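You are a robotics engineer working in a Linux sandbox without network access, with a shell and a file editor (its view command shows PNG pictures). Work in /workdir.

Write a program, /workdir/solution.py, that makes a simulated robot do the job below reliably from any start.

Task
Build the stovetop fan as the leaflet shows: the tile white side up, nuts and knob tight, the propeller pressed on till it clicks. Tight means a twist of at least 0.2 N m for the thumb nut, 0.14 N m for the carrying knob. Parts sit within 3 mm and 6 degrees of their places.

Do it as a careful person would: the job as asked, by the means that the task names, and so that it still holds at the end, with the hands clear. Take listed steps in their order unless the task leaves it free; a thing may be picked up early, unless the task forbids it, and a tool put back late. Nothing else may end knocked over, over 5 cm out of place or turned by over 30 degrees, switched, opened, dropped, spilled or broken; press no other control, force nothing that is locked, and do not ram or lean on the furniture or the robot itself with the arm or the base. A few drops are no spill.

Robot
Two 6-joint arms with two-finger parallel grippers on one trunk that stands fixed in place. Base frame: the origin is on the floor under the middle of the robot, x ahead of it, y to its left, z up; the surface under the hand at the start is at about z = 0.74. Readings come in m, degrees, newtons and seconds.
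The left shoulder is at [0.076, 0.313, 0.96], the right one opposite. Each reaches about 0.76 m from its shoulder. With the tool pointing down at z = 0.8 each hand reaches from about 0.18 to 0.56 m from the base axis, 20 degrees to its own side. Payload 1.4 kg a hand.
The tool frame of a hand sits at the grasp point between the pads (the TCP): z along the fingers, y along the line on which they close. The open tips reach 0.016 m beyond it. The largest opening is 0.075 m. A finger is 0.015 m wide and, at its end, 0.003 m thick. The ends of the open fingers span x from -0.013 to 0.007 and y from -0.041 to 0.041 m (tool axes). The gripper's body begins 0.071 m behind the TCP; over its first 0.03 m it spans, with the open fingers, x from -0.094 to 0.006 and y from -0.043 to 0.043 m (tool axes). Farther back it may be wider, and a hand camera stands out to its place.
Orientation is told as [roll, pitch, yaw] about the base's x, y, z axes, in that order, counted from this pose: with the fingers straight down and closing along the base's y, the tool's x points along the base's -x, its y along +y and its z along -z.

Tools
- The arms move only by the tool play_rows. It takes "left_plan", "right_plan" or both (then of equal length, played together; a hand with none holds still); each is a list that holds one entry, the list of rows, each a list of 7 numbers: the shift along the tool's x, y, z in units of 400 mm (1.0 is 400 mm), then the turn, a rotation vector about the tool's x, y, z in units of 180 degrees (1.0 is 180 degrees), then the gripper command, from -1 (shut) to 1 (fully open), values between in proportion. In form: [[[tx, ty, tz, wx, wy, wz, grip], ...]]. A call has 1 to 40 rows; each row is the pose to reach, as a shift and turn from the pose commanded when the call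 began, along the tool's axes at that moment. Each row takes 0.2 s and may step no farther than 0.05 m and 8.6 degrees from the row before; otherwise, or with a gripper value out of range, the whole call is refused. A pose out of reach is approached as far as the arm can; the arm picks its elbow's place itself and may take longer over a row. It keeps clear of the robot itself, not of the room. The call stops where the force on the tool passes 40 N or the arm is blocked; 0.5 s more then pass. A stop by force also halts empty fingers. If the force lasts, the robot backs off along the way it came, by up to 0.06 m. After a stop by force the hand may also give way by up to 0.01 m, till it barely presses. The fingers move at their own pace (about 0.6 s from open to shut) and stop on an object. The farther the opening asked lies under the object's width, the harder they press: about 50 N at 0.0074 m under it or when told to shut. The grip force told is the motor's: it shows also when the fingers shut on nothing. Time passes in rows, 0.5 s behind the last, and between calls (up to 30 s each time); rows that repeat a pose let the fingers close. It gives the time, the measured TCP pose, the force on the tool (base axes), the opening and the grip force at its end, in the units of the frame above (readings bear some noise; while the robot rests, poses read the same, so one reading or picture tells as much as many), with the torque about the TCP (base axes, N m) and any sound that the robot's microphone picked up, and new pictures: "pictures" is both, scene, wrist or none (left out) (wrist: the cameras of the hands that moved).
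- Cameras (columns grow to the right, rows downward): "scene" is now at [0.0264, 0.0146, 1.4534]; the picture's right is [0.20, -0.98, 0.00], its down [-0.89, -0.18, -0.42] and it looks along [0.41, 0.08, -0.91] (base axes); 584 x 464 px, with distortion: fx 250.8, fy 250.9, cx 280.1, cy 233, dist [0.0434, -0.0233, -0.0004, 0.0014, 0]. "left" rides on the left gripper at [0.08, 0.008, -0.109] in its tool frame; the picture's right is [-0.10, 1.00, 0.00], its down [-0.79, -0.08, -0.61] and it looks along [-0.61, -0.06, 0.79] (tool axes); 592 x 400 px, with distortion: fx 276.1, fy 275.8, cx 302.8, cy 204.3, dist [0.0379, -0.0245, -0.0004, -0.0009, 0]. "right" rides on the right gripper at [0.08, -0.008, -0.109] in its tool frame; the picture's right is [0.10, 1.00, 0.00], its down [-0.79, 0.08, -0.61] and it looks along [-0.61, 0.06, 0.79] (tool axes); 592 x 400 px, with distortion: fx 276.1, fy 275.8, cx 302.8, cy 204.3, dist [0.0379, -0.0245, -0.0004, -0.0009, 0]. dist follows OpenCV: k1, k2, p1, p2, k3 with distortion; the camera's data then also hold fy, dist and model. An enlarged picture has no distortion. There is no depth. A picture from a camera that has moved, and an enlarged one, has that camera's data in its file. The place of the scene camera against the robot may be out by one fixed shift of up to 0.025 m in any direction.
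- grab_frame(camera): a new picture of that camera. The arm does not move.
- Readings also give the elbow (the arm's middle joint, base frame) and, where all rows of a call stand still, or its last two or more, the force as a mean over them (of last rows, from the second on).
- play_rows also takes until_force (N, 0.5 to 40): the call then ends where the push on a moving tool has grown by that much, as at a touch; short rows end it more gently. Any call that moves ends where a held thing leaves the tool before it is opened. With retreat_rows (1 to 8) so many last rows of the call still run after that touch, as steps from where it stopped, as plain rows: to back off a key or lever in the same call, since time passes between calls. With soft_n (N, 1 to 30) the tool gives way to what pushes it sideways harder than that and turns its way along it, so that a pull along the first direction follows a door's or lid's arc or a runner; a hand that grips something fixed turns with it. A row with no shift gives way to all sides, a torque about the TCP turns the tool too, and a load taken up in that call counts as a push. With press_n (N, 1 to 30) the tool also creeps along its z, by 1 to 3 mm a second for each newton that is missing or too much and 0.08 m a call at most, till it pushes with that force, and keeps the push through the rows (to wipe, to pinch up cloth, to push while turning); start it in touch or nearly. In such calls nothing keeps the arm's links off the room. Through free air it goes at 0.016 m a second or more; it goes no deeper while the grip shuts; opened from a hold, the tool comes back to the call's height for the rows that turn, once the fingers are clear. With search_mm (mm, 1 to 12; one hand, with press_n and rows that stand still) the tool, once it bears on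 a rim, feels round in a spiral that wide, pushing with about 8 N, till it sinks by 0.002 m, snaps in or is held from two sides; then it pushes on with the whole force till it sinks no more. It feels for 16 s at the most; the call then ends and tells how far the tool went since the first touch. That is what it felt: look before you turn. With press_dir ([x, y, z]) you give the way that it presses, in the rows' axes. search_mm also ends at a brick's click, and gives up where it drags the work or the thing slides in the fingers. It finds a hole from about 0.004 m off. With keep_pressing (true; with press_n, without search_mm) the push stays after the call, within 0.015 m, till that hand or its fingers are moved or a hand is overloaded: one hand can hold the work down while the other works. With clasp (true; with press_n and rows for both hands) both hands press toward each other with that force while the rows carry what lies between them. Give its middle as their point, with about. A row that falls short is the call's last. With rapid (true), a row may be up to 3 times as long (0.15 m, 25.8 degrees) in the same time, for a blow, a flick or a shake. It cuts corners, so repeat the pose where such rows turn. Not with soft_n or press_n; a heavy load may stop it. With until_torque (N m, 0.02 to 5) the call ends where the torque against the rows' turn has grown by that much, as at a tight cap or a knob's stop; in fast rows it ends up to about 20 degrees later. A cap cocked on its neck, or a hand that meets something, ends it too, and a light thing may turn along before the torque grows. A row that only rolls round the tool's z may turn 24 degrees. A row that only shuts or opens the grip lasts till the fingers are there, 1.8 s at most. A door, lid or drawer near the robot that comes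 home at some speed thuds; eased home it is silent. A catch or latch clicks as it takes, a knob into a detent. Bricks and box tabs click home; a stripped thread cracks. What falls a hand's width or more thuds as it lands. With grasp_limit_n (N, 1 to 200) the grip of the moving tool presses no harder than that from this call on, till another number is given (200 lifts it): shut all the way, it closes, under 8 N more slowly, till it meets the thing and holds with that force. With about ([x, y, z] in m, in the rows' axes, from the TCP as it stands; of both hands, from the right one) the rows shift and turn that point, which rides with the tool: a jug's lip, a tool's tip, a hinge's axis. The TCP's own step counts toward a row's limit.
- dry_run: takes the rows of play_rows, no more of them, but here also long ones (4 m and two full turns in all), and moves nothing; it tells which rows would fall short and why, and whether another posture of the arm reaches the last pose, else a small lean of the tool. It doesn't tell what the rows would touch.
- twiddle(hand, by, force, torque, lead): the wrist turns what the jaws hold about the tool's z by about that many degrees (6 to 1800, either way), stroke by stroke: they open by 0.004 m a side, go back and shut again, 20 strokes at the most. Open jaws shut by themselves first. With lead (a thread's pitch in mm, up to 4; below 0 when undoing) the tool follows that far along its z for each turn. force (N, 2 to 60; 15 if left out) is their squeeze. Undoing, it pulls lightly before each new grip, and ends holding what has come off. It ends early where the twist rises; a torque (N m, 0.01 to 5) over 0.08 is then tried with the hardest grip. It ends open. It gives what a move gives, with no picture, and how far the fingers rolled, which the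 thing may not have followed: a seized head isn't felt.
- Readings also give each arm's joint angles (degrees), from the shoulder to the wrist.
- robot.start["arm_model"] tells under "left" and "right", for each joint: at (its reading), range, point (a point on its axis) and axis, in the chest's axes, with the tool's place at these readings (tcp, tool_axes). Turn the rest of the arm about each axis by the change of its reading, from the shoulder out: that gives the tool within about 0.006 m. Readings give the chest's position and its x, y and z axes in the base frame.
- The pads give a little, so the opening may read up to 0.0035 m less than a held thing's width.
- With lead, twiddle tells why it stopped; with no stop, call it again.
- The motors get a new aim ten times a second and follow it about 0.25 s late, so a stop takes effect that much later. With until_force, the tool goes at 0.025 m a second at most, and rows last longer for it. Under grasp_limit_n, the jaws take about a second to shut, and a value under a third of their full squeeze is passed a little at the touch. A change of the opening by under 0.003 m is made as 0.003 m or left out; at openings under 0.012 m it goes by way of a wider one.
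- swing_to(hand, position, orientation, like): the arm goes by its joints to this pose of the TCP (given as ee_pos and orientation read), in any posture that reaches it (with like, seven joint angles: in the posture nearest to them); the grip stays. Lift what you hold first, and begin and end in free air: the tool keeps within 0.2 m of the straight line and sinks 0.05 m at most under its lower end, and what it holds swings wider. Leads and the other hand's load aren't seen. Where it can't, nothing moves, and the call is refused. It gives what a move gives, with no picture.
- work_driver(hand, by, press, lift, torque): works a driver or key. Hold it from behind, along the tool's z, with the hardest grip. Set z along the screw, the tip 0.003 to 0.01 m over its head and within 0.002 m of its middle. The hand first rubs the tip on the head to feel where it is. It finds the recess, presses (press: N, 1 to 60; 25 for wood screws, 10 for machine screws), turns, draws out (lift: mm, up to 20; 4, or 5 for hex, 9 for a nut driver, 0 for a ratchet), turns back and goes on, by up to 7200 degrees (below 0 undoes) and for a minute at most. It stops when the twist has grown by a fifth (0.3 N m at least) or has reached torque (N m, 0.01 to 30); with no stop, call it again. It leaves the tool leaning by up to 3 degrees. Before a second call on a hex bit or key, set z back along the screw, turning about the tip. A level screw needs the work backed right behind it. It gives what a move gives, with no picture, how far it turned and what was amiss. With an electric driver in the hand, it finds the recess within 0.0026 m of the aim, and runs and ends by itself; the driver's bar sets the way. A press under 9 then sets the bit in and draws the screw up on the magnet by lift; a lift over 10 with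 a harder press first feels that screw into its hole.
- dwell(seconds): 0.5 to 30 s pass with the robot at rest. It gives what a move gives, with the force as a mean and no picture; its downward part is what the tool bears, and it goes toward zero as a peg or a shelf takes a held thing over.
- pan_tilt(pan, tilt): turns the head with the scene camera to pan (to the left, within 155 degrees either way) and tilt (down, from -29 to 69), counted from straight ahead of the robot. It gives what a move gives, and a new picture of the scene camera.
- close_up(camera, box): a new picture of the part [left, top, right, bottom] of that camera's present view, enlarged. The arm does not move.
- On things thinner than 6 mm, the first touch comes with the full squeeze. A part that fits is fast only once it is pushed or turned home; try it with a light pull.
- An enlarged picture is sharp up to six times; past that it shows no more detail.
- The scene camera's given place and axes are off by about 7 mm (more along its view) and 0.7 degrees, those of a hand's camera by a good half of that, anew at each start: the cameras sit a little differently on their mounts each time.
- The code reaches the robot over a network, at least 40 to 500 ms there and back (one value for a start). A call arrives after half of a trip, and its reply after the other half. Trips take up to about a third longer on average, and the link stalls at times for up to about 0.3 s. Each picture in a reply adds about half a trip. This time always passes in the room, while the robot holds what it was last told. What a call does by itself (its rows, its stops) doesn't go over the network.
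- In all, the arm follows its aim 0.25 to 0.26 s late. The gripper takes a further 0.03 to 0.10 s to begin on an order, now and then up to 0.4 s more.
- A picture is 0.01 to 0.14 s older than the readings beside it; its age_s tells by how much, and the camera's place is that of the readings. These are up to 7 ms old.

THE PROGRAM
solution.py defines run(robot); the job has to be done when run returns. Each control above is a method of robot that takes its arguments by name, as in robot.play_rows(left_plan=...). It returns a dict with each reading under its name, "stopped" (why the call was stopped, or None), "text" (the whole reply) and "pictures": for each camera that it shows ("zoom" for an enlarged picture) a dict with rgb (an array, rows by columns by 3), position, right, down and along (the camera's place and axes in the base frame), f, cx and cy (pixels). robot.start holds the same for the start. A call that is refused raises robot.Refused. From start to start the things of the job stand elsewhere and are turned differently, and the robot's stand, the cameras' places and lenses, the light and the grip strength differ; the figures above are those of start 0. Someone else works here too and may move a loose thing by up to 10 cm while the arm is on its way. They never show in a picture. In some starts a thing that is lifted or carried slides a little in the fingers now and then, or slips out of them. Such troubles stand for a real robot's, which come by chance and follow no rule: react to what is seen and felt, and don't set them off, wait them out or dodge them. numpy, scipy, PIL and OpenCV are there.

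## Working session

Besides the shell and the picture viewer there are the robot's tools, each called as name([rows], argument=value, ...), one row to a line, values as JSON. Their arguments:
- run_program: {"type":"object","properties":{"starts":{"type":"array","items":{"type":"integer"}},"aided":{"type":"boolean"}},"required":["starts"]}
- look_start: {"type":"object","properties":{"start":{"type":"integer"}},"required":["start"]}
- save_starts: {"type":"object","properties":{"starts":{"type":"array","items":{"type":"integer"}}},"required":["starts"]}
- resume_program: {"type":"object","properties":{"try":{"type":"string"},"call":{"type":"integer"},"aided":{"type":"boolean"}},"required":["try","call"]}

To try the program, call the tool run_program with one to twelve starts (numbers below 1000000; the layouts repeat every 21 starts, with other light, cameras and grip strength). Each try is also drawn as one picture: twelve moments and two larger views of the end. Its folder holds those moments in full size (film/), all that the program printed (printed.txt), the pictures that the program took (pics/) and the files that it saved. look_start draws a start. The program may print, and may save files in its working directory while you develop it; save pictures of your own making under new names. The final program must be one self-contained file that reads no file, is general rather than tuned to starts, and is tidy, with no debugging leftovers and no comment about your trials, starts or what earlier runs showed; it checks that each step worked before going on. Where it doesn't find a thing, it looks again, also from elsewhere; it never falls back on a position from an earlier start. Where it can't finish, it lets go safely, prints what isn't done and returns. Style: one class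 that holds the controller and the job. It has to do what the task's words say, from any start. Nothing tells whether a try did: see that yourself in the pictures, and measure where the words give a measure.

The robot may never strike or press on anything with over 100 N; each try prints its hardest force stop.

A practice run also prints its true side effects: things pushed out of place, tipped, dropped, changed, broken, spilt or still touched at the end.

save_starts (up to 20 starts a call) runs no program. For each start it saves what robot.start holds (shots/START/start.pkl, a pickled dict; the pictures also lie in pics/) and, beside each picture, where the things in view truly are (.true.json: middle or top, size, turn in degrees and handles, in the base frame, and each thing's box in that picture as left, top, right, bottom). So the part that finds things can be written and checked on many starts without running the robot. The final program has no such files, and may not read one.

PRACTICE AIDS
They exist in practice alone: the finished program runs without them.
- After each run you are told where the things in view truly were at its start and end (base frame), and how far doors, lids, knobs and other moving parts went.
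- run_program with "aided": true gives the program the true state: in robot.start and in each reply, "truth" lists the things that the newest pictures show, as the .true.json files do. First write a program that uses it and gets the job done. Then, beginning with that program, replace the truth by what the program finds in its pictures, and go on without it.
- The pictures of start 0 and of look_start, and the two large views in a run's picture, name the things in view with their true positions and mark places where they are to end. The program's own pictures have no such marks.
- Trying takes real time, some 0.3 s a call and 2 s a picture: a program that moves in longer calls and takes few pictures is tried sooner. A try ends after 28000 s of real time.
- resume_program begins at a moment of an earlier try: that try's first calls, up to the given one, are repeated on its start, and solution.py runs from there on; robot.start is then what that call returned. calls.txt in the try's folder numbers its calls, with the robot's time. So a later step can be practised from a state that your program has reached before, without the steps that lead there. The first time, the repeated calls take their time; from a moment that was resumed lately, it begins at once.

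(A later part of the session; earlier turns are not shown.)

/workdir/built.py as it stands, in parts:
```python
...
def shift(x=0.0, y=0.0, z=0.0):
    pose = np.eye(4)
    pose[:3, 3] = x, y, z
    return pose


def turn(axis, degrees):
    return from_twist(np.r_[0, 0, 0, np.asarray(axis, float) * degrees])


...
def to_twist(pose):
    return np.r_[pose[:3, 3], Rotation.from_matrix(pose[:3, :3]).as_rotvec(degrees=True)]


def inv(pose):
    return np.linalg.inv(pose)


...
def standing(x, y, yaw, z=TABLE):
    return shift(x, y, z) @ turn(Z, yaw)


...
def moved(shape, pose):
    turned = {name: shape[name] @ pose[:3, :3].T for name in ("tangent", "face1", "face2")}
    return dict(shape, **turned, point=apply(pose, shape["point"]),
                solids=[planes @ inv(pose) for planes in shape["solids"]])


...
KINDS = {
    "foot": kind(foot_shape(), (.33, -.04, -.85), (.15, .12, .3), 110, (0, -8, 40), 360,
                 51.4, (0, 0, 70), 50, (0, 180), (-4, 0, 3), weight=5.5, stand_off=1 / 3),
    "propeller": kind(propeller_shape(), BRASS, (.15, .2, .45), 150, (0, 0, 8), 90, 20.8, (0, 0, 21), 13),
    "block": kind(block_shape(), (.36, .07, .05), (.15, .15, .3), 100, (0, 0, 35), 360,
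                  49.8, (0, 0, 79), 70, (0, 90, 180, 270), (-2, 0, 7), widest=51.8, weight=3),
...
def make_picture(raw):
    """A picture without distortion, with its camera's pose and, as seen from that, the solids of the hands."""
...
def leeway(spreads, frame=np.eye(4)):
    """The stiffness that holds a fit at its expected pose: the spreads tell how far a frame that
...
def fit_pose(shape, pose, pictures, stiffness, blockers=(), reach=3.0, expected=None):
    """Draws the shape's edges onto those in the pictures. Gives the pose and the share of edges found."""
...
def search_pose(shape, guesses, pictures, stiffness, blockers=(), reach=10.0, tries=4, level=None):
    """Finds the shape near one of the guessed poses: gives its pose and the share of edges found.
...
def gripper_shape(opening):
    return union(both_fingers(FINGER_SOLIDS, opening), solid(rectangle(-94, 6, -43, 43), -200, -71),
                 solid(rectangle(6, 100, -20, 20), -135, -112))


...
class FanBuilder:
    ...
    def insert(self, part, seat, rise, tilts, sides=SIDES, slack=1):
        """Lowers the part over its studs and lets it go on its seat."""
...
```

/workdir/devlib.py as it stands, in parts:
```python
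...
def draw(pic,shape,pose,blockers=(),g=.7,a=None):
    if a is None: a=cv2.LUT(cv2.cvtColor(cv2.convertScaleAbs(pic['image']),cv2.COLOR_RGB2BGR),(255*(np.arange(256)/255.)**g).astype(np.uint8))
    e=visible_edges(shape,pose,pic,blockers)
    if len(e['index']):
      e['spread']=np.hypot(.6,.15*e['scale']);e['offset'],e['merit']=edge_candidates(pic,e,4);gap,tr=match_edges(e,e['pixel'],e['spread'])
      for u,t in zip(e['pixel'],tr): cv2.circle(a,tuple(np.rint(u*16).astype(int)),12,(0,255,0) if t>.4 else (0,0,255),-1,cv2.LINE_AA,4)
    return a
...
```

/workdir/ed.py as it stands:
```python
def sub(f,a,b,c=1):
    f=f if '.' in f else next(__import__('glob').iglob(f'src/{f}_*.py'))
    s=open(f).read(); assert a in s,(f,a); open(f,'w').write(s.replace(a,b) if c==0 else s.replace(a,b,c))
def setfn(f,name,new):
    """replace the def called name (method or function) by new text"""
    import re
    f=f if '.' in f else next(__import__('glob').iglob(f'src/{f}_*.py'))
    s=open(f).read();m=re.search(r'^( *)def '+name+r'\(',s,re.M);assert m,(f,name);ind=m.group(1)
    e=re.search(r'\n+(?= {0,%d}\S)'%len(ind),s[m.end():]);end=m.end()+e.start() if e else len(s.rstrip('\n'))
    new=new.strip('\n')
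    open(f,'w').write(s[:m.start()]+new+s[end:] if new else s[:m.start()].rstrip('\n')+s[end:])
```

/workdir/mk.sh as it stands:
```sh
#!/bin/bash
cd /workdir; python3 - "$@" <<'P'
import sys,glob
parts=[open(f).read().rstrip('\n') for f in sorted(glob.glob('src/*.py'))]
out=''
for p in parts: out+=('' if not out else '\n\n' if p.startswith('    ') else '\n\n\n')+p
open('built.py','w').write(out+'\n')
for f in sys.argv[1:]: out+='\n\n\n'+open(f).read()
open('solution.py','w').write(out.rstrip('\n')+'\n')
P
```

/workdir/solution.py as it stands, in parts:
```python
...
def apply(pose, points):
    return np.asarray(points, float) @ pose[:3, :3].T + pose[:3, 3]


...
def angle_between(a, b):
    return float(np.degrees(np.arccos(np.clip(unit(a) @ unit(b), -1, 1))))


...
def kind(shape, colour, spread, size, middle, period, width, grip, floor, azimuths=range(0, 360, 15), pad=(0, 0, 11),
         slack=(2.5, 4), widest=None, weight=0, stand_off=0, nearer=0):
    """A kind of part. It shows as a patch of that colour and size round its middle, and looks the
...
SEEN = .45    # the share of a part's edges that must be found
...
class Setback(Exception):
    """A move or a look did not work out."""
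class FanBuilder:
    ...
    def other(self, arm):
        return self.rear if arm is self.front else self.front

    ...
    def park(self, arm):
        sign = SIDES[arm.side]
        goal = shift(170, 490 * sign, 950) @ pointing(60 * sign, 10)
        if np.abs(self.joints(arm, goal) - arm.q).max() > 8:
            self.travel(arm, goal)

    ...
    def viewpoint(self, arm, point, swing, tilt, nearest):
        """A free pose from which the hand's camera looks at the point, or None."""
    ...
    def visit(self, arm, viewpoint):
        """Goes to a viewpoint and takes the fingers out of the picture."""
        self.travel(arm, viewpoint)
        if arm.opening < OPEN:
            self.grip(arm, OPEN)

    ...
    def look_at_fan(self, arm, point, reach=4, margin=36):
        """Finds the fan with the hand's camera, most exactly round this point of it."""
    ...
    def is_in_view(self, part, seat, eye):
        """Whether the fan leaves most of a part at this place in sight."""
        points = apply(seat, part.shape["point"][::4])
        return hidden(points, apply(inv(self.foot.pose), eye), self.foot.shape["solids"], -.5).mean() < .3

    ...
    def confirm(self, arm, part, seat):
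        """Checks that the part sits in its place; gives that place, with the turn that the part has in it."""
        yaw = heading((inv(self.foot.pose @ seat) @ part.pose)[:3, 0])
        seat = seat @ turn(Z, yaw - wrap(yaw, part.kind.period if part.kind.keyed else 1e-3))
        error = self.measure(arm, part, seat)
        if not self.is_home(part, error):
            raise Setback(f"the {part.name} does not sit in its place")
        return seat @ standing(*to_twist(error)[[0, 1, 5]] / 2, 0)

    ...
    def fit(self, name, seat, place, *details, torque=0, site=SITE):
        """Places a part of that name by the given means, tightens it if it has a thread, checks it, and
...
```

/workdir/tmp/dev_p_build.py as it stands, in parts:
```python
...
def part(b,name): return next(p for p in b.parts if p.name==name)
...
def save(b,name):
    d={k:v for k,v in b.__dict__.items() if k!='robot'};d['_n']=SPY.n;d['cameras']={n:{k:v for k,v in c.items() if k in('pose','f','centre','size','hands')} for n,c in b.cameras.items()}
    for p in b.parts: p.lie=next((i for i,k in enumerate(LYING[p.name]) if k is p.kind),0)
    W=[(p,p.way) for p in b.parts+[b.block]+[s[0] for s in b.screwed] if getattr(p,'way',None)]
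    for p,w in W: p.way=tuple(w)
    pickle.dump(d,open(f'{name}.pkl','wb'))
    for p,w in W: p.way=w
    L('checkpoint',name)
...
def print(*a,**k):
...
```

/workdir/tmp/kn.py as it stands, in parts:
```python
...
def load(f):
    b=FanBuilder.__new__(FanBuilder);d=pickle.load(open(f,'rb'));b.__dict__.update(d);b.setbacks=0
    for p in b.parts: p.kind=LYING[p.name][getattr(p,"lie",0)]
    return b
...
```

View /workdir/tmp/a.png

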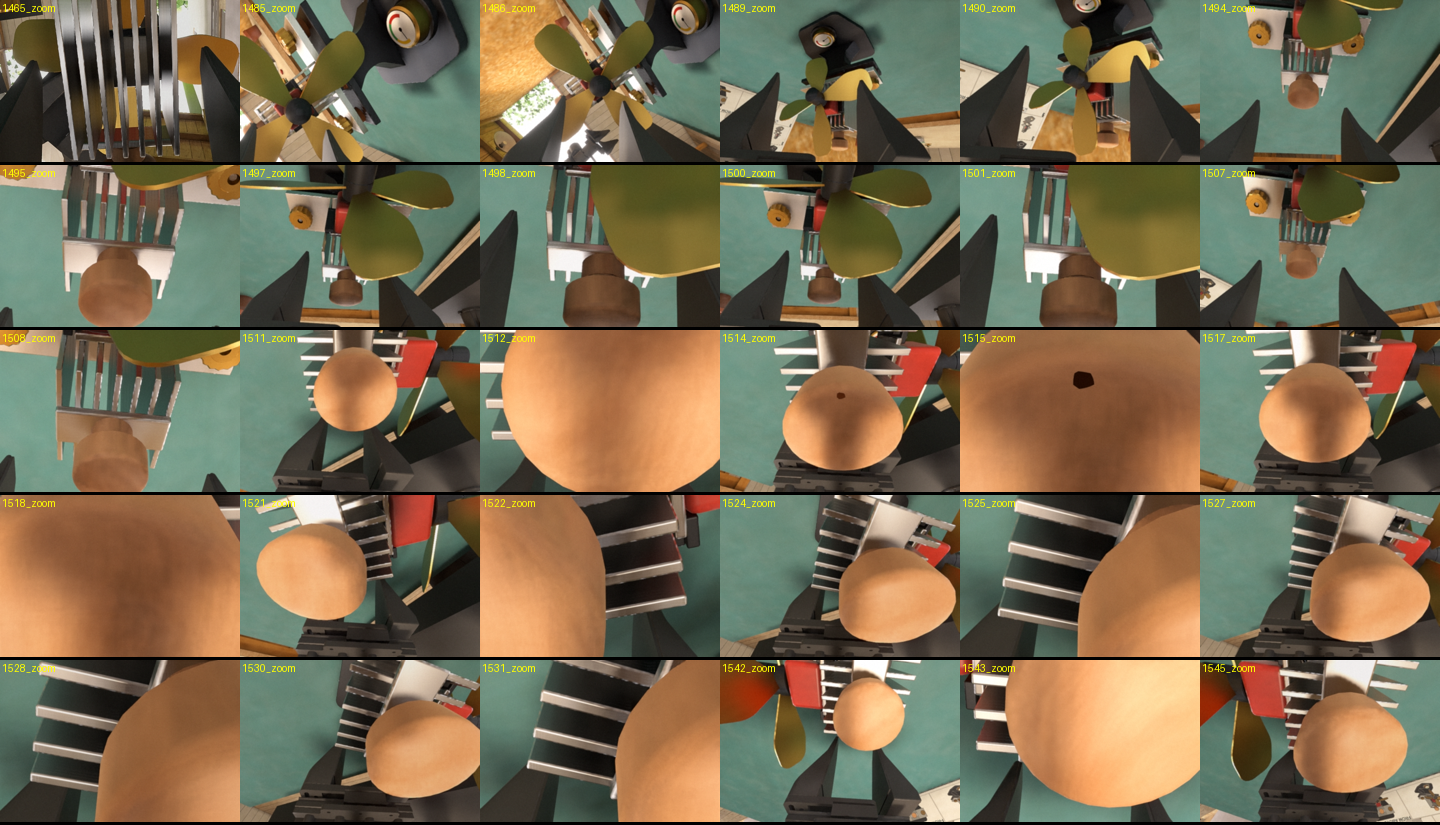

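```bash
cd /workdir; python3 - <<'P'
import glob,json
from PIL import Image, ImageDraw
fs=sorted(glob.glob('runs/082_start125/pics/*.png'),key=lambda f:int(f.split('/')[-1].split('_')[0]))
fs=[f for f in fs if 1546<=int(f.split('/')[-1].split('_')[0])]
keep=[]
for f in fs:
    j=json.load(open(f[:-4]+'.json'))
    if j['position'][2]<1.3: keep.append(f)
print(len(keep),[f.split('/')[-1][:4] for f in keep]); keep=keep[-22:-6]
im=Image.new('RGB',(4*350,4*238))
for i,f in enumerate(keep):
    a=Image.open(f).convert('RGB');a.thumbnail((350,238));ImageDraw.Draw(a).text((2,2),f.split('/')[-1][:-4],fill='yellow');im.paste(a,(i%4*350,i//4*238))
im.save('tmp/a.png')
P
cat src/d_vision.py
```

```text
29 ['1546', '1549', '1550', '1552', '1553', '1555', '1556', '1558', '1559', '1561', '1562', '1564', '1565', '1576', '1577', '1591', '1592', '1607', '1608', '1622', '1623', '1637', '1638', '1652', '1653', '1667', '1668', '1682', '1683']
# ---------------------------------------------------------------- seeing

def camera_pose(raw):
    pose = shift(*np.asarray(raw["position"]) * 1000)
    pose[:3, :3] = Rotation.from_matrix(np.array([raw["right"], raw["down"], raw["along"]], float).T).as_matrix()
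    return pose


def make_picture(raw):
    """A picture without distortion, with its camera's pose and, as seen from that, the solids of the hands."""
    rgb, f = np.ascontiguousarray(raw["rgb"]), raw["f"]
    if "dist" in raw:
        lens = np.array([[f, 0, raw["cx"]], [0, raw["fy"], raw["cy"]], [0, 0, 1]])
        ideal = np.array([[f, 0, raw["cx"]], [0, f, raw["cy"]], [0, 0, 1]])
        maps = cv2.initUndistortRectifyMap(lens, np.asarray(raw["dist"], float), None, ideal,
                                           rgb.shape[1::-1], cv2.CV_32FC1)
        rgb = cv2.remap(rgb, *maps, cv2.INTER_CUBIC, borderMode=cv2.BORDER_REPLICATE)
    return {"image": cv2.GaussianBlur(rgb.astype(np.float32), (0, 0), .8), "pose": camera_pose(raw), "f": f,
            "centre": np.array([raw["cx"], raw["cy"]]), "size": np.array(rgb.shape[1::-1]), "hands": []}


def project(picture, points):
    local = apply(inv(picture["pose"]), points)
    depth = np.maximum(local[..., 2], 1.0)
    return picture["centre"] + picture["f"] * local[..., :2] / depth[..., None], depth


def is_white(picture, point):
    """Whether the level face round a point is white rather than brass or copper."""
    pixels = project(picture, point + np.pad(circle(6), ((0, 0), (0, 1))))[0][None].astype(np.float32)
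    red, _, blue = np.median(cv2.remap(picture["image"], pixels, None, cv2.INTER_LINEAR)[0], 0)
    return red < 1.5 * blue


def visible_edges(shape, pose, picture, blockers=()):
    """The shape's edge points that the picture should show, with their outward image normals."""
    eye = apply(inv(pose), picture["pose"][:3, 3])
    view = unit(eye - shape["point"])
    facing1, facing2 = np.sum(view * shape["face1"], 1), np.sum(view * shape["face2"], 1)
    outline = (facing1 > 0) != (facing2 > 0)
    k = np.flatnonzero(outline | ((facing1 > 0) & (shape["crease"] > 0)))
    world = apply(pose, shape["point"][k])
    pixel, depth = project(picture, world)
    keep = (depth > 20) & np.all((pixel > 3) & (pixel < picture["size"] - 4), 1)
    keep[keep] = ~hidden(shape["point"][k[keep]], eye, shape["solids"], -.2)
    keep[keep] = ~hidden(world[keep], picture["pose"][:3, 3], blockers, 1.0)
    keep[keep] = ~hidden(apply(inv(picture["pose"]), world[keep]), np.zeros(3), picture["hands"], 1.0)
    k, world, pixel, depth = k[keep], world[keep], pixel[keep], depth[keep]
    along = project(picture, world + .1 * shape["tangent"][k] @ pose[:3, :3].T)[0] - pixel
    normal = unit(along[:, ::-1] * [1, -1])
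    out = np.where(outline[k, None], shape["face1"][k] + shape["face2"][k], shape["face2"][k])
    outward = project(picture, world + .1 * out @ pose[:3, :3].T)[0] - pixel
    normal *= np.where(np.sum(normal * outward, 1) < 0, -1, 1)[:, None]
    foreshortening = np.minimum(1, np.linalg.norm(along, axis=1) * depth / (.1 * picture["f"]))
    weight = shape["weight"][k] * foreshortening * np.where(outline[k], 1, shape["crease"][k])
    return {"index": k, "point": shape["point"][k], "pixel": pixel, "normal": normal,
            "scale": picture["f"] / depth, "weight": weight, "outline": outline[k],
            "cue": shape["cue"][k] * outline[k, None]}


def edge_candidates(picture, edges, reach):
    """The strongest colour steps within reach (pixels) across each edge point: offsets and merits."""
    offsets = np.arange(-int(reach) - 2, int(reach) + 3, dtype=float)
    normal, profile = edges["normal"], 0
    for aside in (-3, -1.5, 0, 1.5, 3):
        spots = (edges["pixel"] + aside * normal[:, ::-1] * [1, -1])[:, None] + offsets[:, None] * normal[:, None]
        profile = profile + cv2.remap(picture["image"], spots.astype(np.float32), None, cv2.INTER_LINEAR,
                                      borderMode=cv2.BORDER_REPLICATE) / 5
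    step = np.linalg.norm(profile[:, 2:] - profile[:, :-2], axis=2)
    logs = np.log(profile + 12)
    against = np.einsum("nkc,nc->nk", logs[:, 2:] - logs[:, :-2], edges["cue"])[:, 1:-1] > .004
    left, middle, right = step[:, :-2], step[:, 1:-1], step[:, 2:]
    contrast = middle / (profile[:, 2:-2].mean(2) + 40)
    merit = contrast ** 2 / (contrast ** 2 + .07 ** 2) * (1 + np.minimum(contrast, 1)) / 2
    merit *= (middle >= left) & (middle > right) & ~against
    where = offsets[2:-2] + np.clip(.5 * (right - left) / np.maximum(2 * middle - left - right, 1e-6), -.5, .5)
    best = np.argsort(-merit, 1)[:, :4]
    return np.take_along_axis(where, best, 1), np.take_along_axis(merit, best, 1)


def match_edges(edges, pixel, spread):
    """How far across each edge its likely candidate lies, and how sure that is."""
    gaps = edges["offset"] - np.sum((pixel - edges["pixel"]) * edges["normal"], 1)[:, None]
    odds = edges["merit"] ** 1.5 * np.exp(-.5 * (gaps / spread[:, None]) ** 2)
    total = odds.sum(1)
    return np.sum(odds * gaps, 1) / (total + 1e-12), total / (total + .06)


def edge_jacobian(picture, pose, edges):
    """How the edge points move across their edges (pixels) with a twist of the pose."""
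    to_camera = inv(picture["pose"]) @ pose
    local = apply(to_camera, edges["point"])
    normal = edges["normal"]
    pull = np.c_[normal, -np.sum(normal * local[:, :2], 1) / local[:, 2]] * (picture["f"] / local[:, 2:])
    pull = pull @ to_camera[:3, :3]
    return np.c_[pull, np.cross(edges["point"], pull) * np.pi / 180]


def leeway(spreads, frame=np.eye(4)):
    """The stiffness that holds a fit at its expected pose: the spreads tell how far a frame that
    rides on the shape may shift and turn along its own axes."""
    axes = frame[:3, :3].T
    lever = axes @ np.cross(np.eye(3), frame[:3, 3]).T * np.pi / 180
    scaled = np.block([[axes, lever], [np.zeros((3, 3)), axes]]) / np.asarray(spreads, float)[:, None]
    return scaled.T @ scaled


def fit_pose(shape, pose, pictures, stiffness, blockers=(), reach=3.0, expected=None):
    """Draws the shape's edges onto those in the pictures. Gives the pose and the share of edges found."""
    expected = pose if expected is None else expected
    quality = 0.0
    for spread in (reach / 2, reach / 4, reach / 8, 0, 0):
        seen = []
        for picture in pictures:
            edges = visible_edges(shape, pose, picture, blockers)
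            if len(edges["index"]) >= 6:
                edges["spread"] = np.hypot(.6, max(spread, .15) * edges["scale"])
                edges["offset"], edges["merit"] = edge_candidates(picture, edges, 2 + 2.2 * edges["spread"].max())
                seen.append((picture, edges))
        if not seen:
            return pose, 0.0
        for _ in range(4):
            matrix, vector = stiffness.copy(), stiffness @ to_twist(inv(pose) @ expected)
            found = total = 0.0
            for picture, edges in seen:
                gap, trust = match_edges(edges, project(picture, apply(pose, edges["point"]))[0], edges["spread"])
                jacobian = edge_jacobian(picture, pose, edges)
                weight = .4 * trust * edges["weight"] / edges["spread"] ** 2
                matrix += jacobian.T @ (jacobian * weight[:, None])
                vector += jacobian.T @ (gap * weight)
                found += trust @ edges["weight"]
                total += edges["weight"].sum()
            pose = pose @ from_twist(np.linalg.solve(matrix, vector))
            quality = found / (total + 3)
    return pose, quality


def slide_scores(shape, pose, picture, blockers, reach):
    """How well the shape's edges meet the picture's for shifts across the view of up to reach."""
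    edges = visible_edges(shape, pose, picture, blockers)
    if len(edges["index"]) < 6:
        return []
    keep = np.unique(np.linspace(0, len(edges["index"]) - 1, 160).astype(int))
    edges = {name: value[keep] for name, value in edges.items()}
    scale = np.median(edges["scale"])
    stride = int(np.clip(round(reach * scale / 14), 2, 6))
    if ("slopes", stride) not in picture:
        logs = np.log(cv2.GaussianBlur(picture["image"], (0, 0), .55 * stride) + 25) * stride ** .7
        picture["slopes", stride] = np.stack([np.gradient(logs, axis=1), np.gradient(logs, axis=0)], 2)
    count = int(reach * scale / stride) + 1
    line = np.arange(-count, count + 1) * stride
    spots = np.rint(edges["pixel"]).astype(int)
    columns = np.clip(spots[:, 0, None, None] + line[None, None, :], 0, picture["size"][0] - 1)
    rows = np.clip(spots[:, 1, None, None] + line[None, :, None], 0, picture["size"][1] - 1)
    slopes = picture["slopes", stride][rows, columns]
    normal = edges["normal"].astype(np.float32)[:, None, None, :, None]
    across = (slopes * normal).sum(3)
    along = (slopes * normal[:, :, :, ::-1] * np.float32([[1], [-1]])).sum(3)
    strength = np.maximum(0, np.linalg.norm(across, axis=3) - 1.5 * np.linalg.norm(along, axis=3))
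    strength *= np.einsum("nrcj,nj->nrc", across, edges["cue"]) < .003
    scores = np.tensordot(edges["weight"], strength / (strength + .05), 1) / (edges["weight"].sum() + 3)
    peaks = np.argwhere(scores >= cv2.dilate(scores, np.ones((3, 3))))
    peaks = sorted(peaks, key=lambda peak: -scores[tuple(peak)])[:3]
    axes = picture["pose"][:3, :2]
    return [(scores[r, c], shift(*axes @ line[[c, r]] / scale) @ pose) for r, c in peaks]


def search_pose(shape, guesses, pictures, stiffness, blockers=(), reach=10.0, tries=4, level=None):
    """Finds the shape near one of the guessed poses: gives its pose and the share of edges found.
    With a level, the shape is expected at that height."""
    starts = [start for guess in guesses for start in slide_scores(shape, guess, pictures[0], blockers, reach)]
    starts.sort(key=lambda start: -start[0])
    fits = []
    for _, pose in starts[:tries]:
        if level is not None:
            ray = pose[:3, 3] - pictures[0]["pose"][:3, 3]
            pose = shift(*ray * (level - pose[2, 3]) / min(ray[2], -1)) @ pose
        fits.append(fit_pose(shape, pose, pictures, stiffness, blockers))
    return max(fits, key=lambda fit: fit[1], default=(guesses[0], 0.0))


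# ---------------------------------------------------------------- the table seen from above

MAP_CORNER = np.array([880, 640])
MAP_POINTS = np.dstack([*(MAP_CORNER[:, None, None] - np.mgrid[:680, :1280]), np.full((680, 1280), TABLE + 10)])


def table_map(pictures):
    """The pictures as one map, a pixel a millimetre, of red over green, green over blue and
    brightness, each counted from the table's colour."""
    colours = np.zeros(MAP_POINTS.shape, np.float32)
    for picture in pictures:
        pixels = project(picture, MAP_POINTS)[0].astype(np.float32)
        inside = np.all((pixels > 1) & (pixels < picture["size"] - 2), 2)
        colours[inside] = cv2.remap(picture["image"], pixels, None, cv2.INTER_LINEAR)[inside]
    logs = np.log(colours + 10)
    logs -= np.median(logs[200:, 200:-200][colours[200:, 200:-200].any(2)], 0)
    return np.dstack([logs[..., 0] - logs[..., 1], logs[..., 1] - logs[..., 2], logs[..., 1]])


def largest_patch(mask):
    """The convex outline, in pixels, of a mask's largest patch."""
    outlines = cv2.findContours(mask.astype(np.uint8), cv2.RETR_EXTERNAL, cv2.CHAIN_APPROX_SIMPLE)[0]
    return cv2.convexHull(max(outlines, key=cv2.contourArea))[:, 0] if outlines else np.zeros((1, 2), np.int32)


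def colour_spots(chart, allowed, colour, spread, size, count):
    """The points of the map round which a patch of that size best shows the colour."""
    likeness = np.exp(-.5 * np.sum(((chart - colour) / spread) ** 2, 2)) * allowed * (chart[..., 0] > .12)
    score = cv2.GaussianBlur(likeness.astype(np.float32), (0, 0), size / 3)
    spots = []
    for _ in range(count):
        row, column = np.unravel_index(np.argmax(score), score.shape)
        if score[row, column] > .04:
            spots.append(MAP_POINTS[row, column])
        cv2.circle(score, (int(column), int(row)), int(size), 0, -1)
    return spots


def map_pixels(points, eye):
    """Where points show on the map that is made from pictures taken at the eye."""
    rays = points - eye
    flat = eye[:2] + rays[:, :2] * ((TABLE + 10 - eye[2]) / rays[:, 2:])
    return np.rint(MAP_CORNER - flat)[:, ::-1].astype(np.int32)
```

View /workdir/tmp/a.png

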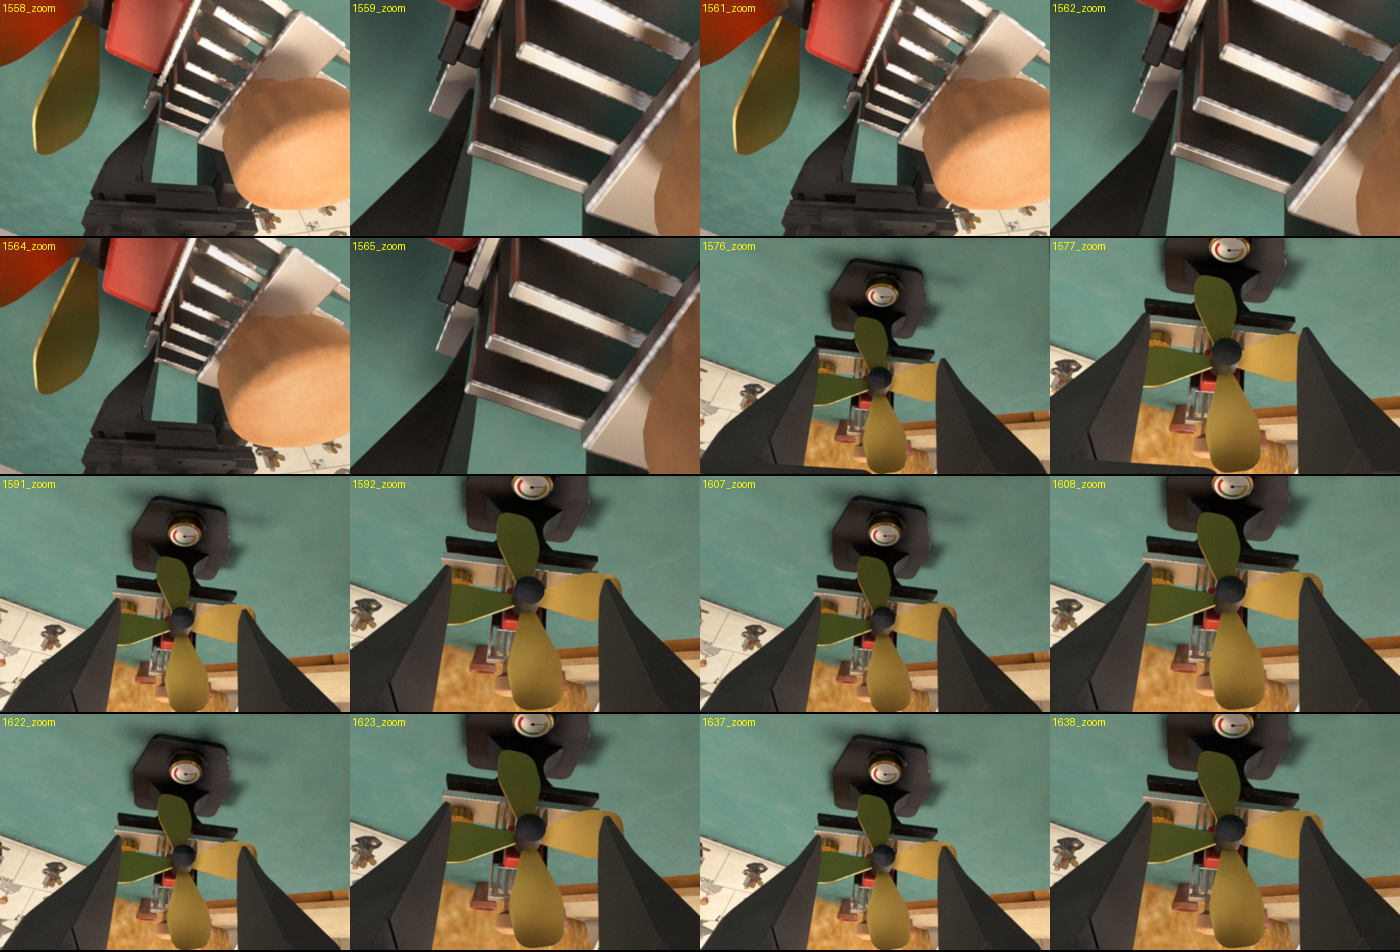

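```bash
cd /workdir; cat > tmp/f125.py <<'P'
import sys,json,pickle;sys.path.insert(0,'/workdir')
from built import *
import built,cv2
from PIL import Image
np.set_printoptions(precision=2,suppress=True)
d=pickle.load(open('runs/080_start37/s12.pkl','rb'))
foot=d['foot'];shape=foot.shape;seat=d['seats']['propeller'];prop=KINDS['propeller']
print([p.name for p in d['parts']],len(shape['point']))
def load(n):
    j=json.load(open(f'runs/082_start125/pics/{n}_zoom.json'));j['rgb']=np.array(Image.open(f'runs/082_start125/pics/{n}_zoom.png').convert('RGB'));return make_picture(j)
F=standing(347,15,-43)@shift(0,18.5,0)
arm=d['arms']['right']
for n in (1576,1591,1622):
    pics=[load(n),load(n+1)]
    for p in pics: p['hands']=[pl for pl in moved(gripper_shape(75),inv(arm.mount))['solids'][:-1]]
    gs=[F@turn(Z,y) for y in range(-9,10,3)]
    pose,q=search_pose(shape,gs,pics,leeway([50,50,50,5,5,10]),[],40,10)
    print(n,'no blocker',round(q,2),to_twist(inv(F)@pose))
    out=[]
    for yaw in range(0,90,10):
        bl=[pl@inv(pose@seat@turn(Z,yaw)) for pl in prop.shape['solids']]
        p2,q2=fit_pose(shape,pose,pics,leeway([20,20,5,1,1,5]),bl);p3,q3=fit_pose(prop.shape,pose@seat@turn(Z,yaw),pics[1:],leeway([3]*6),[])
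        out.append((yaw,round(float(q2),2),round(float(q3),2)))
    print(out)
P
python3 tmp/f125.py; grep -n "def propeller_shape" -A22 src/c_parts.py; grep -n '"propeller"' -A3 src/c_parts.py | head -20
```

```text
['foot', 'propeller'] 17350
1576 no blocker 0.2 [-17.09  12.01  35.    -1.8   -1.2    2.45]
[(0, 0.28, 0.23), (10, 0.27, 0.12), (20, 0.24, 0.14), (30, 0.18, 0.15), (40, 0.16, 0.19), (50, 0.17, 0.16), (60, 0.19, 0.16), (70, 0.23, 0.17), (80, 0.25, 0.35)]
1591 no blocker 0.21 [-17.66  13.47  34.49   0.27  -0.8    4.02]
[(0, 0.24, 0.17), (10, 0.25, 0.14), (20, 0.23, 0.12), (30, 0.19, 0.12), (40, 0.17, 0.15), (50, 0.17, 0.15), (60, 0.2, 0.14), (70, 0.24, 0.23), (80, 0.25, 0.14)]
1622 no blocker 0.2 [-18.47  14.92  37.34   0.82  -0.11  -2.72]
[(0, 0.29, 0.3), (10, 0.27, 0.21), (20, 0.24, 0.2), (30, 0.19, 0.26), (40, 0.16, 0.27), (50, 0.16, 0.23), (60, 0.2, 0.22), (70, 0.25, 0.23), (80, 0.28, 0.59)]
49:def propeller_shape():
50-    side = np.c_[[10, 25, 40, 52, 64, 74, 78, 79.2], [5.5, 10.8, 16.5, 19.2, 17.9, 15.5, 10.1, 5]]
51-    blade = prism(np.r_[side * [1, -1], side[::-1]], -.5, .5, 3, sides=0, cue=WARM)
52-    blade = moved(dict(blade, crease=0 * blade["crease"]), shift(z=7.4) @ turn(X, 17.6))
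53-    return union(*[moved(blade, turn(Z, angle)) for angle in (0, 90, 180, 270)],
54-                 prism(circle(10.4), 0, 25.5, 1, top=0, bottom=.3, cue=DARK),
55-                 rim(circle(10.4), 25.5, 1, cue=DARK, crease=0), rim(circle(6.5), 29.3, 1, .5, cue=DARK, crease=0))
56-
57-
58-def kind(shape, colour, spread, size, middle, period, width, grip, floor, azimuths=range(0, 360, 15), pad=(0, 0, 11),
59-         slack=(2.5, 4), widest=None, weight=0, stand_off=0, nearer=0):
60-    """A kind of part. It shows as a patch of that colour and size round its middle, and looks the
61-    same after a turn by its period (0: any turn). It is that wide where it is gripped (or widest,
62-    if the fingers meet a flange), with the tool's point pad at its point grip, the finger tips above
63-    its floor, from one of the azimuths; a sloping tool stands off by so much for each degree. It counts
64-    as seated if it is shifted and tilted by less than the slack. It hides its stud from the camera,
65-    and so finds it that much nearer than it seems."""
66-    gripped = np.linalg.norm(shape["point"][:, :2] - grip[:2], axis=1) < width / 2 + 1
67-    return SimpleNamespace(shape=shape, colour=colour, spread=spread, size=size, middle=np.array(middle, float),
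68-                           period=period, width=width, grip=grip, floor=floor, azimuths=azimuths, pad=np.array(pad),
69-                           slack=slack, keyed=len(azimuths) <= 4, opening=min(75, width + 30),
70-                           widest=widest or width, weight=weight, top=shape["point"][gripped, 2].max(),
71-                           stand_off=stand_off, nearer=nearer, rest=np.eye(4), onto=None, white=colour == WHITE or None)
78:    "propeller": kind(propeller_shape(), BRASS, (.15, .2, .45), 150, (0, 0, 8), 90, 20.8, (0, 0, 21), 13),
79-    "block": kind(block_shape(), (.36, .07, .05), (.15, .15, .3), 100, (0, 0, 35), 360,
80-                  49.8, (0, 0, 79), 70, (0, 90, 180, 270), (-2, 0, 7), widest=51.8, weight=3),
81-    "motor": kind(motor_shape(), (1.07, .08, -.5), (.25, .15, .4), 34, (0, -14, 20), 360,
--
124:    if name in ("foot", "propeller"):
125-        return [base]
126-    on_edge = tipped(base, back)
127-    return [base, on_edge] + [tipped(base, back @ back, on_edge, base.period)] * (name != "spacer")
```

```bash
cd /workdir; cat >> tmp/f125.py <<'P'
print('---- wide')
exec(open('devlib.py').read().split('class Spy')[0].split('def small')[1].join(['def small','']))
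ims=[]
for n in (1576,1622):
    pics=[load(n),load(n+1)]
    for p in pics: p['hands']=[pl for pl in moved(gripper_shape(75),inv(arm.mount))['solids'][:-1]]
    C=pics[0]['pose'];best=(0,None)
    gs=[C@turn(X,a)@turn(Y,b)@shift(z=dz)@inv(C)@F for a in (-8,-4,0,4,8) for b in (-4,0,4) for dz in(-15,0,15)]
    pose,q=search_pose(shape,gs,pics,leeway([50,50,50,5,5,10]),[pl@inv(F@seat@turn(Z,80)) for pl in prop.shape['solids']],25,20)
    print(n,round(q,2),to_twist(inv(F)@pose))
    out=[]
    for yaw in range(0,90,10):
        bl=[pl@inv(pose@seat@turn(Z,yaw)) for pl in prop.shape['solids']]
        p2,q2=fit_pose(shape,pose,pics,leeway([20,20,5,1,1,5]),bl);p3,q3=fit_pose(prop.shape,p2@seat@turn(Z,yaw),pics[1:],leeway([3]*6),[])
        out.append((yaw,round(float(q2),2),round(float(q3),2)))
    print(out)
    ims.append(np.hstack([draw(p,shape,pose) for p in pics]))
cv2.imwrite('tmp/a.png',np.vstack(ims))
P
python3 tmp/f125.py | sed -n '/wide/,$p'
```

```text
---- wide
1576 0.31 [-21.83  37.43  40.07   1.74   0.72  -3.57]
[(0, 0.43, 0.36), (10, 0.38, 0.11), (20, 0.37, 0.1), (30, 0.32, 0.17), (40, 0.29, 0.14), (50, 0.31, 0.13), (60, 0.34, 0.12), (70, 0.38, 0.15), (80, 0.41, 0.24)]
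1622 0.32 [-22.02  36.59  39.05   0.79   0.84  -4.28]
[(0, 0.43, 0.16), (10, 0.38, 0.12), (20, 0.36, 0.12), (30, 0.31, 0.13), (40, 0.3, 0.11), (50, 0.32, 0.13), (60, 0.32, 0.1), (70, 0.36, 0.13), (80, 0.4, 0.25)]
```

View /workdir/tmp/a.png

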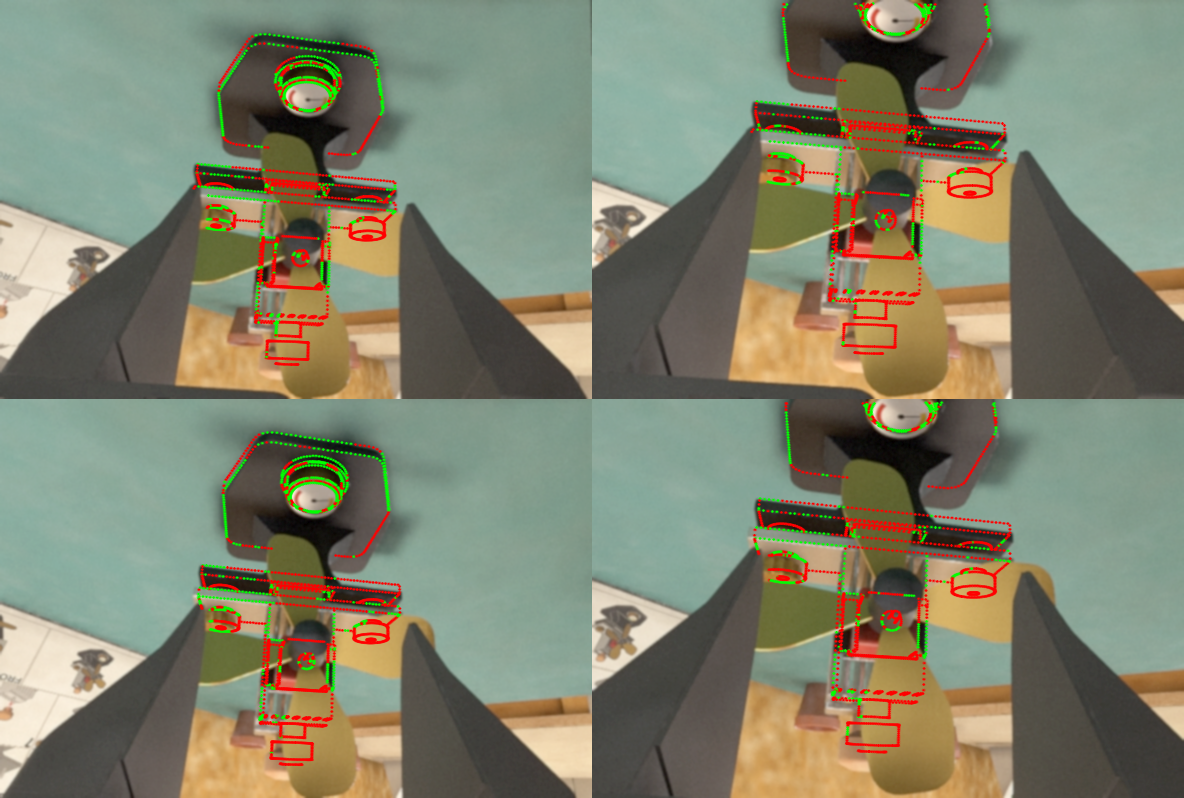

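```bash
cd /workdir; python3 - <<'P'
from ed import *
setfn('n','measure','''    def view_round(self, arm, part, seat):
        """Pictures of a place on the fan from two sides, with their cameras' poses on the fan. An arm,
        if given, is at one side already. Where the fan does not show, it looks from elsewhere."""
        fan, point, views, misses = self.foot, apply(seat, part.kind.middle), [], 0
        first, swings = arm or self.front, np.roll((0, -50, 50), -self.setbacks)
        stands = itertools.product((first, self.other(first)), swings, (30, 10))
        for viewer, swing, tilt in [(arm, None, None)] * (arm is not None) + list(stands):
            tool = self.tool(arm) if swing is None else self.viewpoint(viewer, apply(fan.pose, point), swing, tilt, 170)
            if tool is None or not self.is_in_view(part, seat, (tool @ viewer.mount)[:3, 3]):
                continue
            eye = apply(inv(fan.pose) @ tool, viewer.mount[:3, 3])
            if any(angle_between(eye - point, view["pose"][:3, 3] - point) < 35 for view in views):
                continue
            if swing is not None:
                if viewer is not arm:
                    self.park(self.other(viewer))
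                self.visit(viewer, tool)
            try:
                picture = self.look_at_fan(viewer, point, 4 if swing is None else 15, part.kind.size / 2 + 16)
                views.append(dict(picture, pose=inv(fan.pose) @ picture["pose"]))
            except Setback:
                misses += 1
            if len(views) == 2 or misses > 2:
                break
        if misses and not views:
            raise Setback("the fan does not show from any side")
        return views

    def measure(self, arm, part, seat):
        """The pose of a part on the fan as seen from its seat, or None if it is not there."""
        views = self.view_round(arm, part, seat)
        known = (views, leeway([3, 3, 3, 3, 3, 3]), self.foot.shape["solids"])
        pose, quality = fit_pose(part.shape, seat, *known)
        if views and quality < SEEN + .15:
            guesses = [seat @ turn(Z, yaw) for yaw in range(0, part.kind.period % 360 or 1, 6)]
            pose, quality = max((pose, quality), search_pose(part.shape, guesses, *known, 8), key=lambda fit: fit[1])
        enough = SEEN + (.05 if part.kind.size < 120 else -.05)    # a large part's edges hardly match by chance
        return inv(seat) @ pose if quality > enough else None
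''')
sub('n','''        return seat @ standing(*to_twist(error)[[0, 1, 5]] / 2, 0)''','''        x, y, yaw = to_twist(error)[[0, 1, 5]]
        return seat @ standing(x / 2, y / 2, yaw / 2 if part.kind.keyed else yaw, 0)''')
P
./mk.sh; diff final_v10.py solution.py; awk 'length>120' solution.py | wc -l; python3 -c "
import solution as S
for n,k in S.KINDS.items(): print(n,k.period,k.keyed)"; grep -n "def to_twist" -A4 solution.py; grep -n "def standing" -A4 solution.py; grep -n "self.seats\[" solution.py; sed -n 1,200p mock.py | cut -c1-200 | head -70
```

```text
1785,1789c1785,1790
<     def measure(self, arm, part, seat):
<         """The pose of a part on the fan as seen from its seat, or None if it is not there. It is looked
<         at from two sides; an arm, if given, is at one of them already."""
<         fan, point, views = self.foot, apply(seat, part.kind.middle), []
<         stands = itertools.product((arm or self.front, self.other(arm or self.front)), (0, -50, 50), (30, 10))
---
>     def view_round(self, arm, part, seat):
>         """Pictures of a place on the fan from two sides, with their cameras' poses on the fan. An arm,
>         if given, is at one side already. Where the fan does not show, it looks from elsewhere."""
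>         fan, point, views, misses = self.foot, apply(seat, part.kind.middle), [], 0
>         first, swings = arm or self.front, np.roll((0, -50, 50), -self.setbacks)
>         stands = itertools.product((first, self.other(first)), swings, (30, 10))
1801,1803c1802,1807
<             picture = self.look_at_fan(viewer, point, 4 if swing is None else 15, part.kind.size / 2 + 16)
<             views.append(dict(picture, pose=inv(fan.pose) @ picture["pose"]))
<             if len(views) == 2:
---
>             try:
>                 picture = self.look_at_fan(viewer, point, 4 if swing is None else 15, part.kind.size / 2 + 16)
>                 views.append(dict(picture, pose=inv(fan.pose) @ picture["pose"]))
>             except Setback:
>                 misses += 1
>             if len(views) == 2 or misses > 2:
1805c1809,1816
<         known = (views, leeway([3, 3, 3, 3, 3, 3]), fan.shape["solids"])
---
>         if misses and not views:
>             raise Setback("the fan does not show from any side")
>         return views
> 
>     def measure(self, arm, part, seat):
>         """The pose of a part on the fan as seen from its seat, or None if it is not there."""
>         views = self.view_round(arm, part, seat)
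>         known = (views, leeway([3, 3, 3, 3, 3, 3]), self.foot.shape["solids"])
1824c1835,1836
<         return seat @ standing(*to_twist(error)[[0, 1, 5]] / 2, 0)
---
>         x, y, yaw = to_twist(error)[[0, 1, 5]]
>         return seat @ standing(x / 2, y / 2, yaw / 2 if part.kind.keyed else yaw, 0)
0
foot 360 True
propeller 90 False
block 360 True
motor 360 True
tile 90 True
thermometer 0 False
knob 0 False
spacer 0 False
nut 0 False
37:def to_twist(pose):
38-    return np.r_[pose[:3, 3], Rotation.from_matrix(pose[:3, :3]).as_rotvec(degrees=True)]
39-
40-
41-def inv(pose):
66:def standing(x, y, yaw, z=TABLE):
67-    return shift(x, y, z) @ turn(Z, yaw)
68-
69-
70-def upright(pose, z=None):
1942:        part, seat = (self.block, self.seats["block"]) if "block" in self.seats else (fan, np.eye(4))
2098:        self.seats[name] = self.confirm(arm, part, seat)
2099:        fan.shape = union(fan.shape, moved(part.shape, self.seats[name]))
2111:        fan, part, seat = self.foot, self.choose("propeller"), self.seats["motor"] @ shift(0, -31.5, 15) @ turn(X, 90)
2118:            (fan.shape, self.parts), part.pose = before, fan.pose @ self.seats["propeller"]
2133:            self.fit("knob", self.seats["block"] @ shift(z=91.5), self.insert, 3.2, (0, 10, 15), SIDES, 2.5, torque=.34)
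2136:            self.fit("motor", self.seats["block"] @ shift(0, -26.4, 39.6), self.slot_in, 28.2, (40, 45))
"""kinematic mock of the whole job: perfect vision, no friction; reports setbacks, hops, clipping, clearances"""
import json,glob,sys,time,traceback
exec(open('built.py').read())
np.set_printoptions(precision=1,suppress=True,linewidth=200)
def truth_pose(t):
    n=t['name'].split()[-1]; c=np.array(t['centre'])*1000
    return standing(c[0],c[1],t['yaw'])@shift(*{'foot':(0,18.5,0),'block':(0,3.5,0),'motor':(0,21.5,0)}.get(n,(0,0,0)))
def things(s): return json.load(open(glob.glob(f'shots/{s}/pics/*scene*.true.json')[0]))['things']
def play(q): return np.zeros(6)
def fit_pose(shape,pose,*a,**k): return pose,.9
def search_pose(shape,guesses,*a,**k): return guesses[len(guesses)//2],.9
def pocket_evidence(shape,pose,*a): return 5*(np.allclose(pose,B.block.pose))
import pickle
class Rob:
    class Refused(Exception): pass
class Mock(FanBuilder):
    def __init__(s,start,seed=0):
        global B;B=s
        r=Rob();r.start=pickle.load(open(f'shots/{start}/start.pkl','rb'));super().__init__(r)
        s.hist=[];s.rowsn=0;s.R=np.random.default_rng(start*100+seed);s.minroom=(99,);s.mingap=(999,);s.clip=(0,);s.name=''
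        T=things(start);s.true={}
        for name in KINDS:
            for p,t in zip([p for p in s.parts if p.name==name],[t for t in T if t['name'].split()[-1]==name]): p.true=truth_pose(t)
        s.leaf=next((t for t in T if 'leaflet' in t['name']),None)
    def call(s,*a,**k): return {'stopped':None,'heard':'snap'}
    def get_ready(s):
        for side,a in s.arms.items():
            a.offsets=s.R.normal(0,1,6)*[.6,.4,.6,1.8,1.3,3.5];a.q=a.aim=s.joints(a,shift(200,300*SIDES[side],950)@pointing(0,10))
        c=s.cameras['scene'];c['pose']=shift(26,0,1460)@turn(Y,55+90)@turn(Z,-90)
        s.clutter=[]
        if s.leaf is not None:
            t=s.leaf;P=standing(t['centre'][0]*1000,t['centre'][1]*1000,t['yaw']);h=np.array(t['size'][:2])*500
            s.clutter=moved(solid(rectangle(-h[0],h[0],-h[1],h[1]),0,300),P)['solids']
        s.survey();s.calibrate()
    def survey(s,*a):
        for a in s.arms.values(): s.park(a)
        for p in s.parts:
            if p.pose is None: p.pose=shift(*s.R.normal(0,[6,4,0]))@p.true;p.rough=True
    def adjust(s): pass
    def draw_nearer(s,p,*a): s.hist+=[p.name[:3]+':DRAG','>'];super().draw_nearer(p,*a)
    def zoom(s,name,*a): return s.camera(name)
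    def sight(s,p,name,*a,**k):
        if getattr(p,'rough',0) and name!='scene': p.pose=p.true if p.kind.period else shift(*(p.true-p.pose)[:3,3])@p.pose;p.rough=False
        return True
    def send(s,arm,aims,openings=None):
        s.rowsn+=len(aims)+3
        arm.aim=aims[-1];arm.q=aims[-1]-s.allowance(arm,aims[-1]-s.allowance(arm,aims[-1]-s.allowance(arm,aims[-1])))
        if openings:
            arm.opening=openings[-1];arm.width=openings[-1] or getattr(s,'want',20)
        o=s.other(arm);ob=arm_balls(o.side,o.q+o.offsets,BODY)
        for q in aims[::3]: s.mingap=min(s.mingap,(round(gap(arm_balls(arm.side,q+arm.offsets,BODY),ob)),s.name))
    def follow(s,arm,path,*a,**k):
        e=max(np.linalg.norm((forward(arm.side,within_limits(q))-forward(arm.side,q))[:3,3]) for q in path)
        s.clip=max(s.clip,(round(e),s.name,sys._getframe(2).f_code.co_name));super().follow(arm,path,*a,**k);arm.sag=np.zeros(6)
    def slide(s,arm,goal,*a,**k):
        super().slide(arm,goal,*a,**k);e=np.linalg.norm((s.tool(arm)-goal)[:3,3]);s.clip=max(s.clip,(round(e),s.name,sys._getframe(1).f_code.co_name))
    def pick(s,part,way):
        s.want=part.kind.width;s.hist.append(f'{part.name[:3]}:{way.side[0]}{way.azimuth:.0f}/{way.tilt}');super().pick(part,way)
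    def screw_down(s,part,seat,t):
        s.want=part.kind.width
        if VERB: s.hist+=[f'SW{[len(s.sweep(a,part,seat@shift(z=2.5))) for a in s.arms.values()]}']
        return super().screw_down(part,seat,t)
    def shove(s,*a): s.want=49.8;super().shove(*a)
    def brace(s,*a): s.want=49.8;super().brace(*a)
    def put(s,part,pose): s.hist.append(f'>({pose[0,3]:.0f},{pose[1,3]:.0f})');super().put(part,pose)
    def twist(s,arm): return .5*(sys._getframe(1).f_code.co_name=="tighten")
    def squeeze(s,*a): return {'stopped':None,'heard':'snap'}
    def lean_in(s,part,seat,*a):
        r=super().lean_in(part,seat,*a);return r
def job(st,seed=0,first=0,last=99):
```

```bash
cd /workdir; python3 - <<'P'
import glob,json
from PIL import Image, ImageDraw
d='runs/082_start123'
C=[l.split() for l in open(d+'/calls.txt') if l.split() and l.split()[0].isdigit()]
s=''.join(c[3][0] for c in C)
import re
print('swing_to at',[(c[0],c[1]) for c in C if c[3]=='swing_to'])
print('surveys at',[(m.start()+1,C[m.start()][1]) for m in re.finditer('c{8,}',s)])
sw=[int(c[0]) for c in C if c[3]=='swing_to']
for n in sw: print(' '.join(f'{c[0]}:{float(c[1]):.0f}:{c[3][0]}' for c in C[max(0,n-16):n+4]))
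P
ls runs/082_start123/film; cat runs/082_start123/pics/$(ls runs/082_start123/pics | grep json | head -1) | head -c 600
```

```text
swing_to at [('138', '291.6')]
surveys at [(10, '21.7'), (53, '141.7'), (148, '313.2'), (1296, '2742.0')]
123:257:c 124:260:p 125:260:c 126:263:p 127:264:c 128:266:p 129:266:c 130:270:p 131:272:p 132:273:p 133:276:p 134:277:p 135:278:p 136:281:p 137:290:p 138:292:s 139:293:p 140:294:c 141:296:p 142:299:p
00_0s.png
01_49s.png
02_159s.png
03_260s.png
04_411s.png
05_798s.png
06_988s.png
07_1355s.png
08_1671s.png
09_2065s.png
10_2830s.png
11_3085s.png
{"position": [0.1804, 0.4706, 1.0878], "right": [0.0824, 0.9965, -0.0079], "down": [0.8013, -0.0614, 0.5952], "along": [0.5926, -0.0554, -0.8035], "f": 276.1, "cx": 302.8, "cy": 204.3, "fy": 275.8, "dist": [0.0379, -0.0245, -0.0004, -0.0009, 0], "model": "radial", "age_s": 0.038}
```

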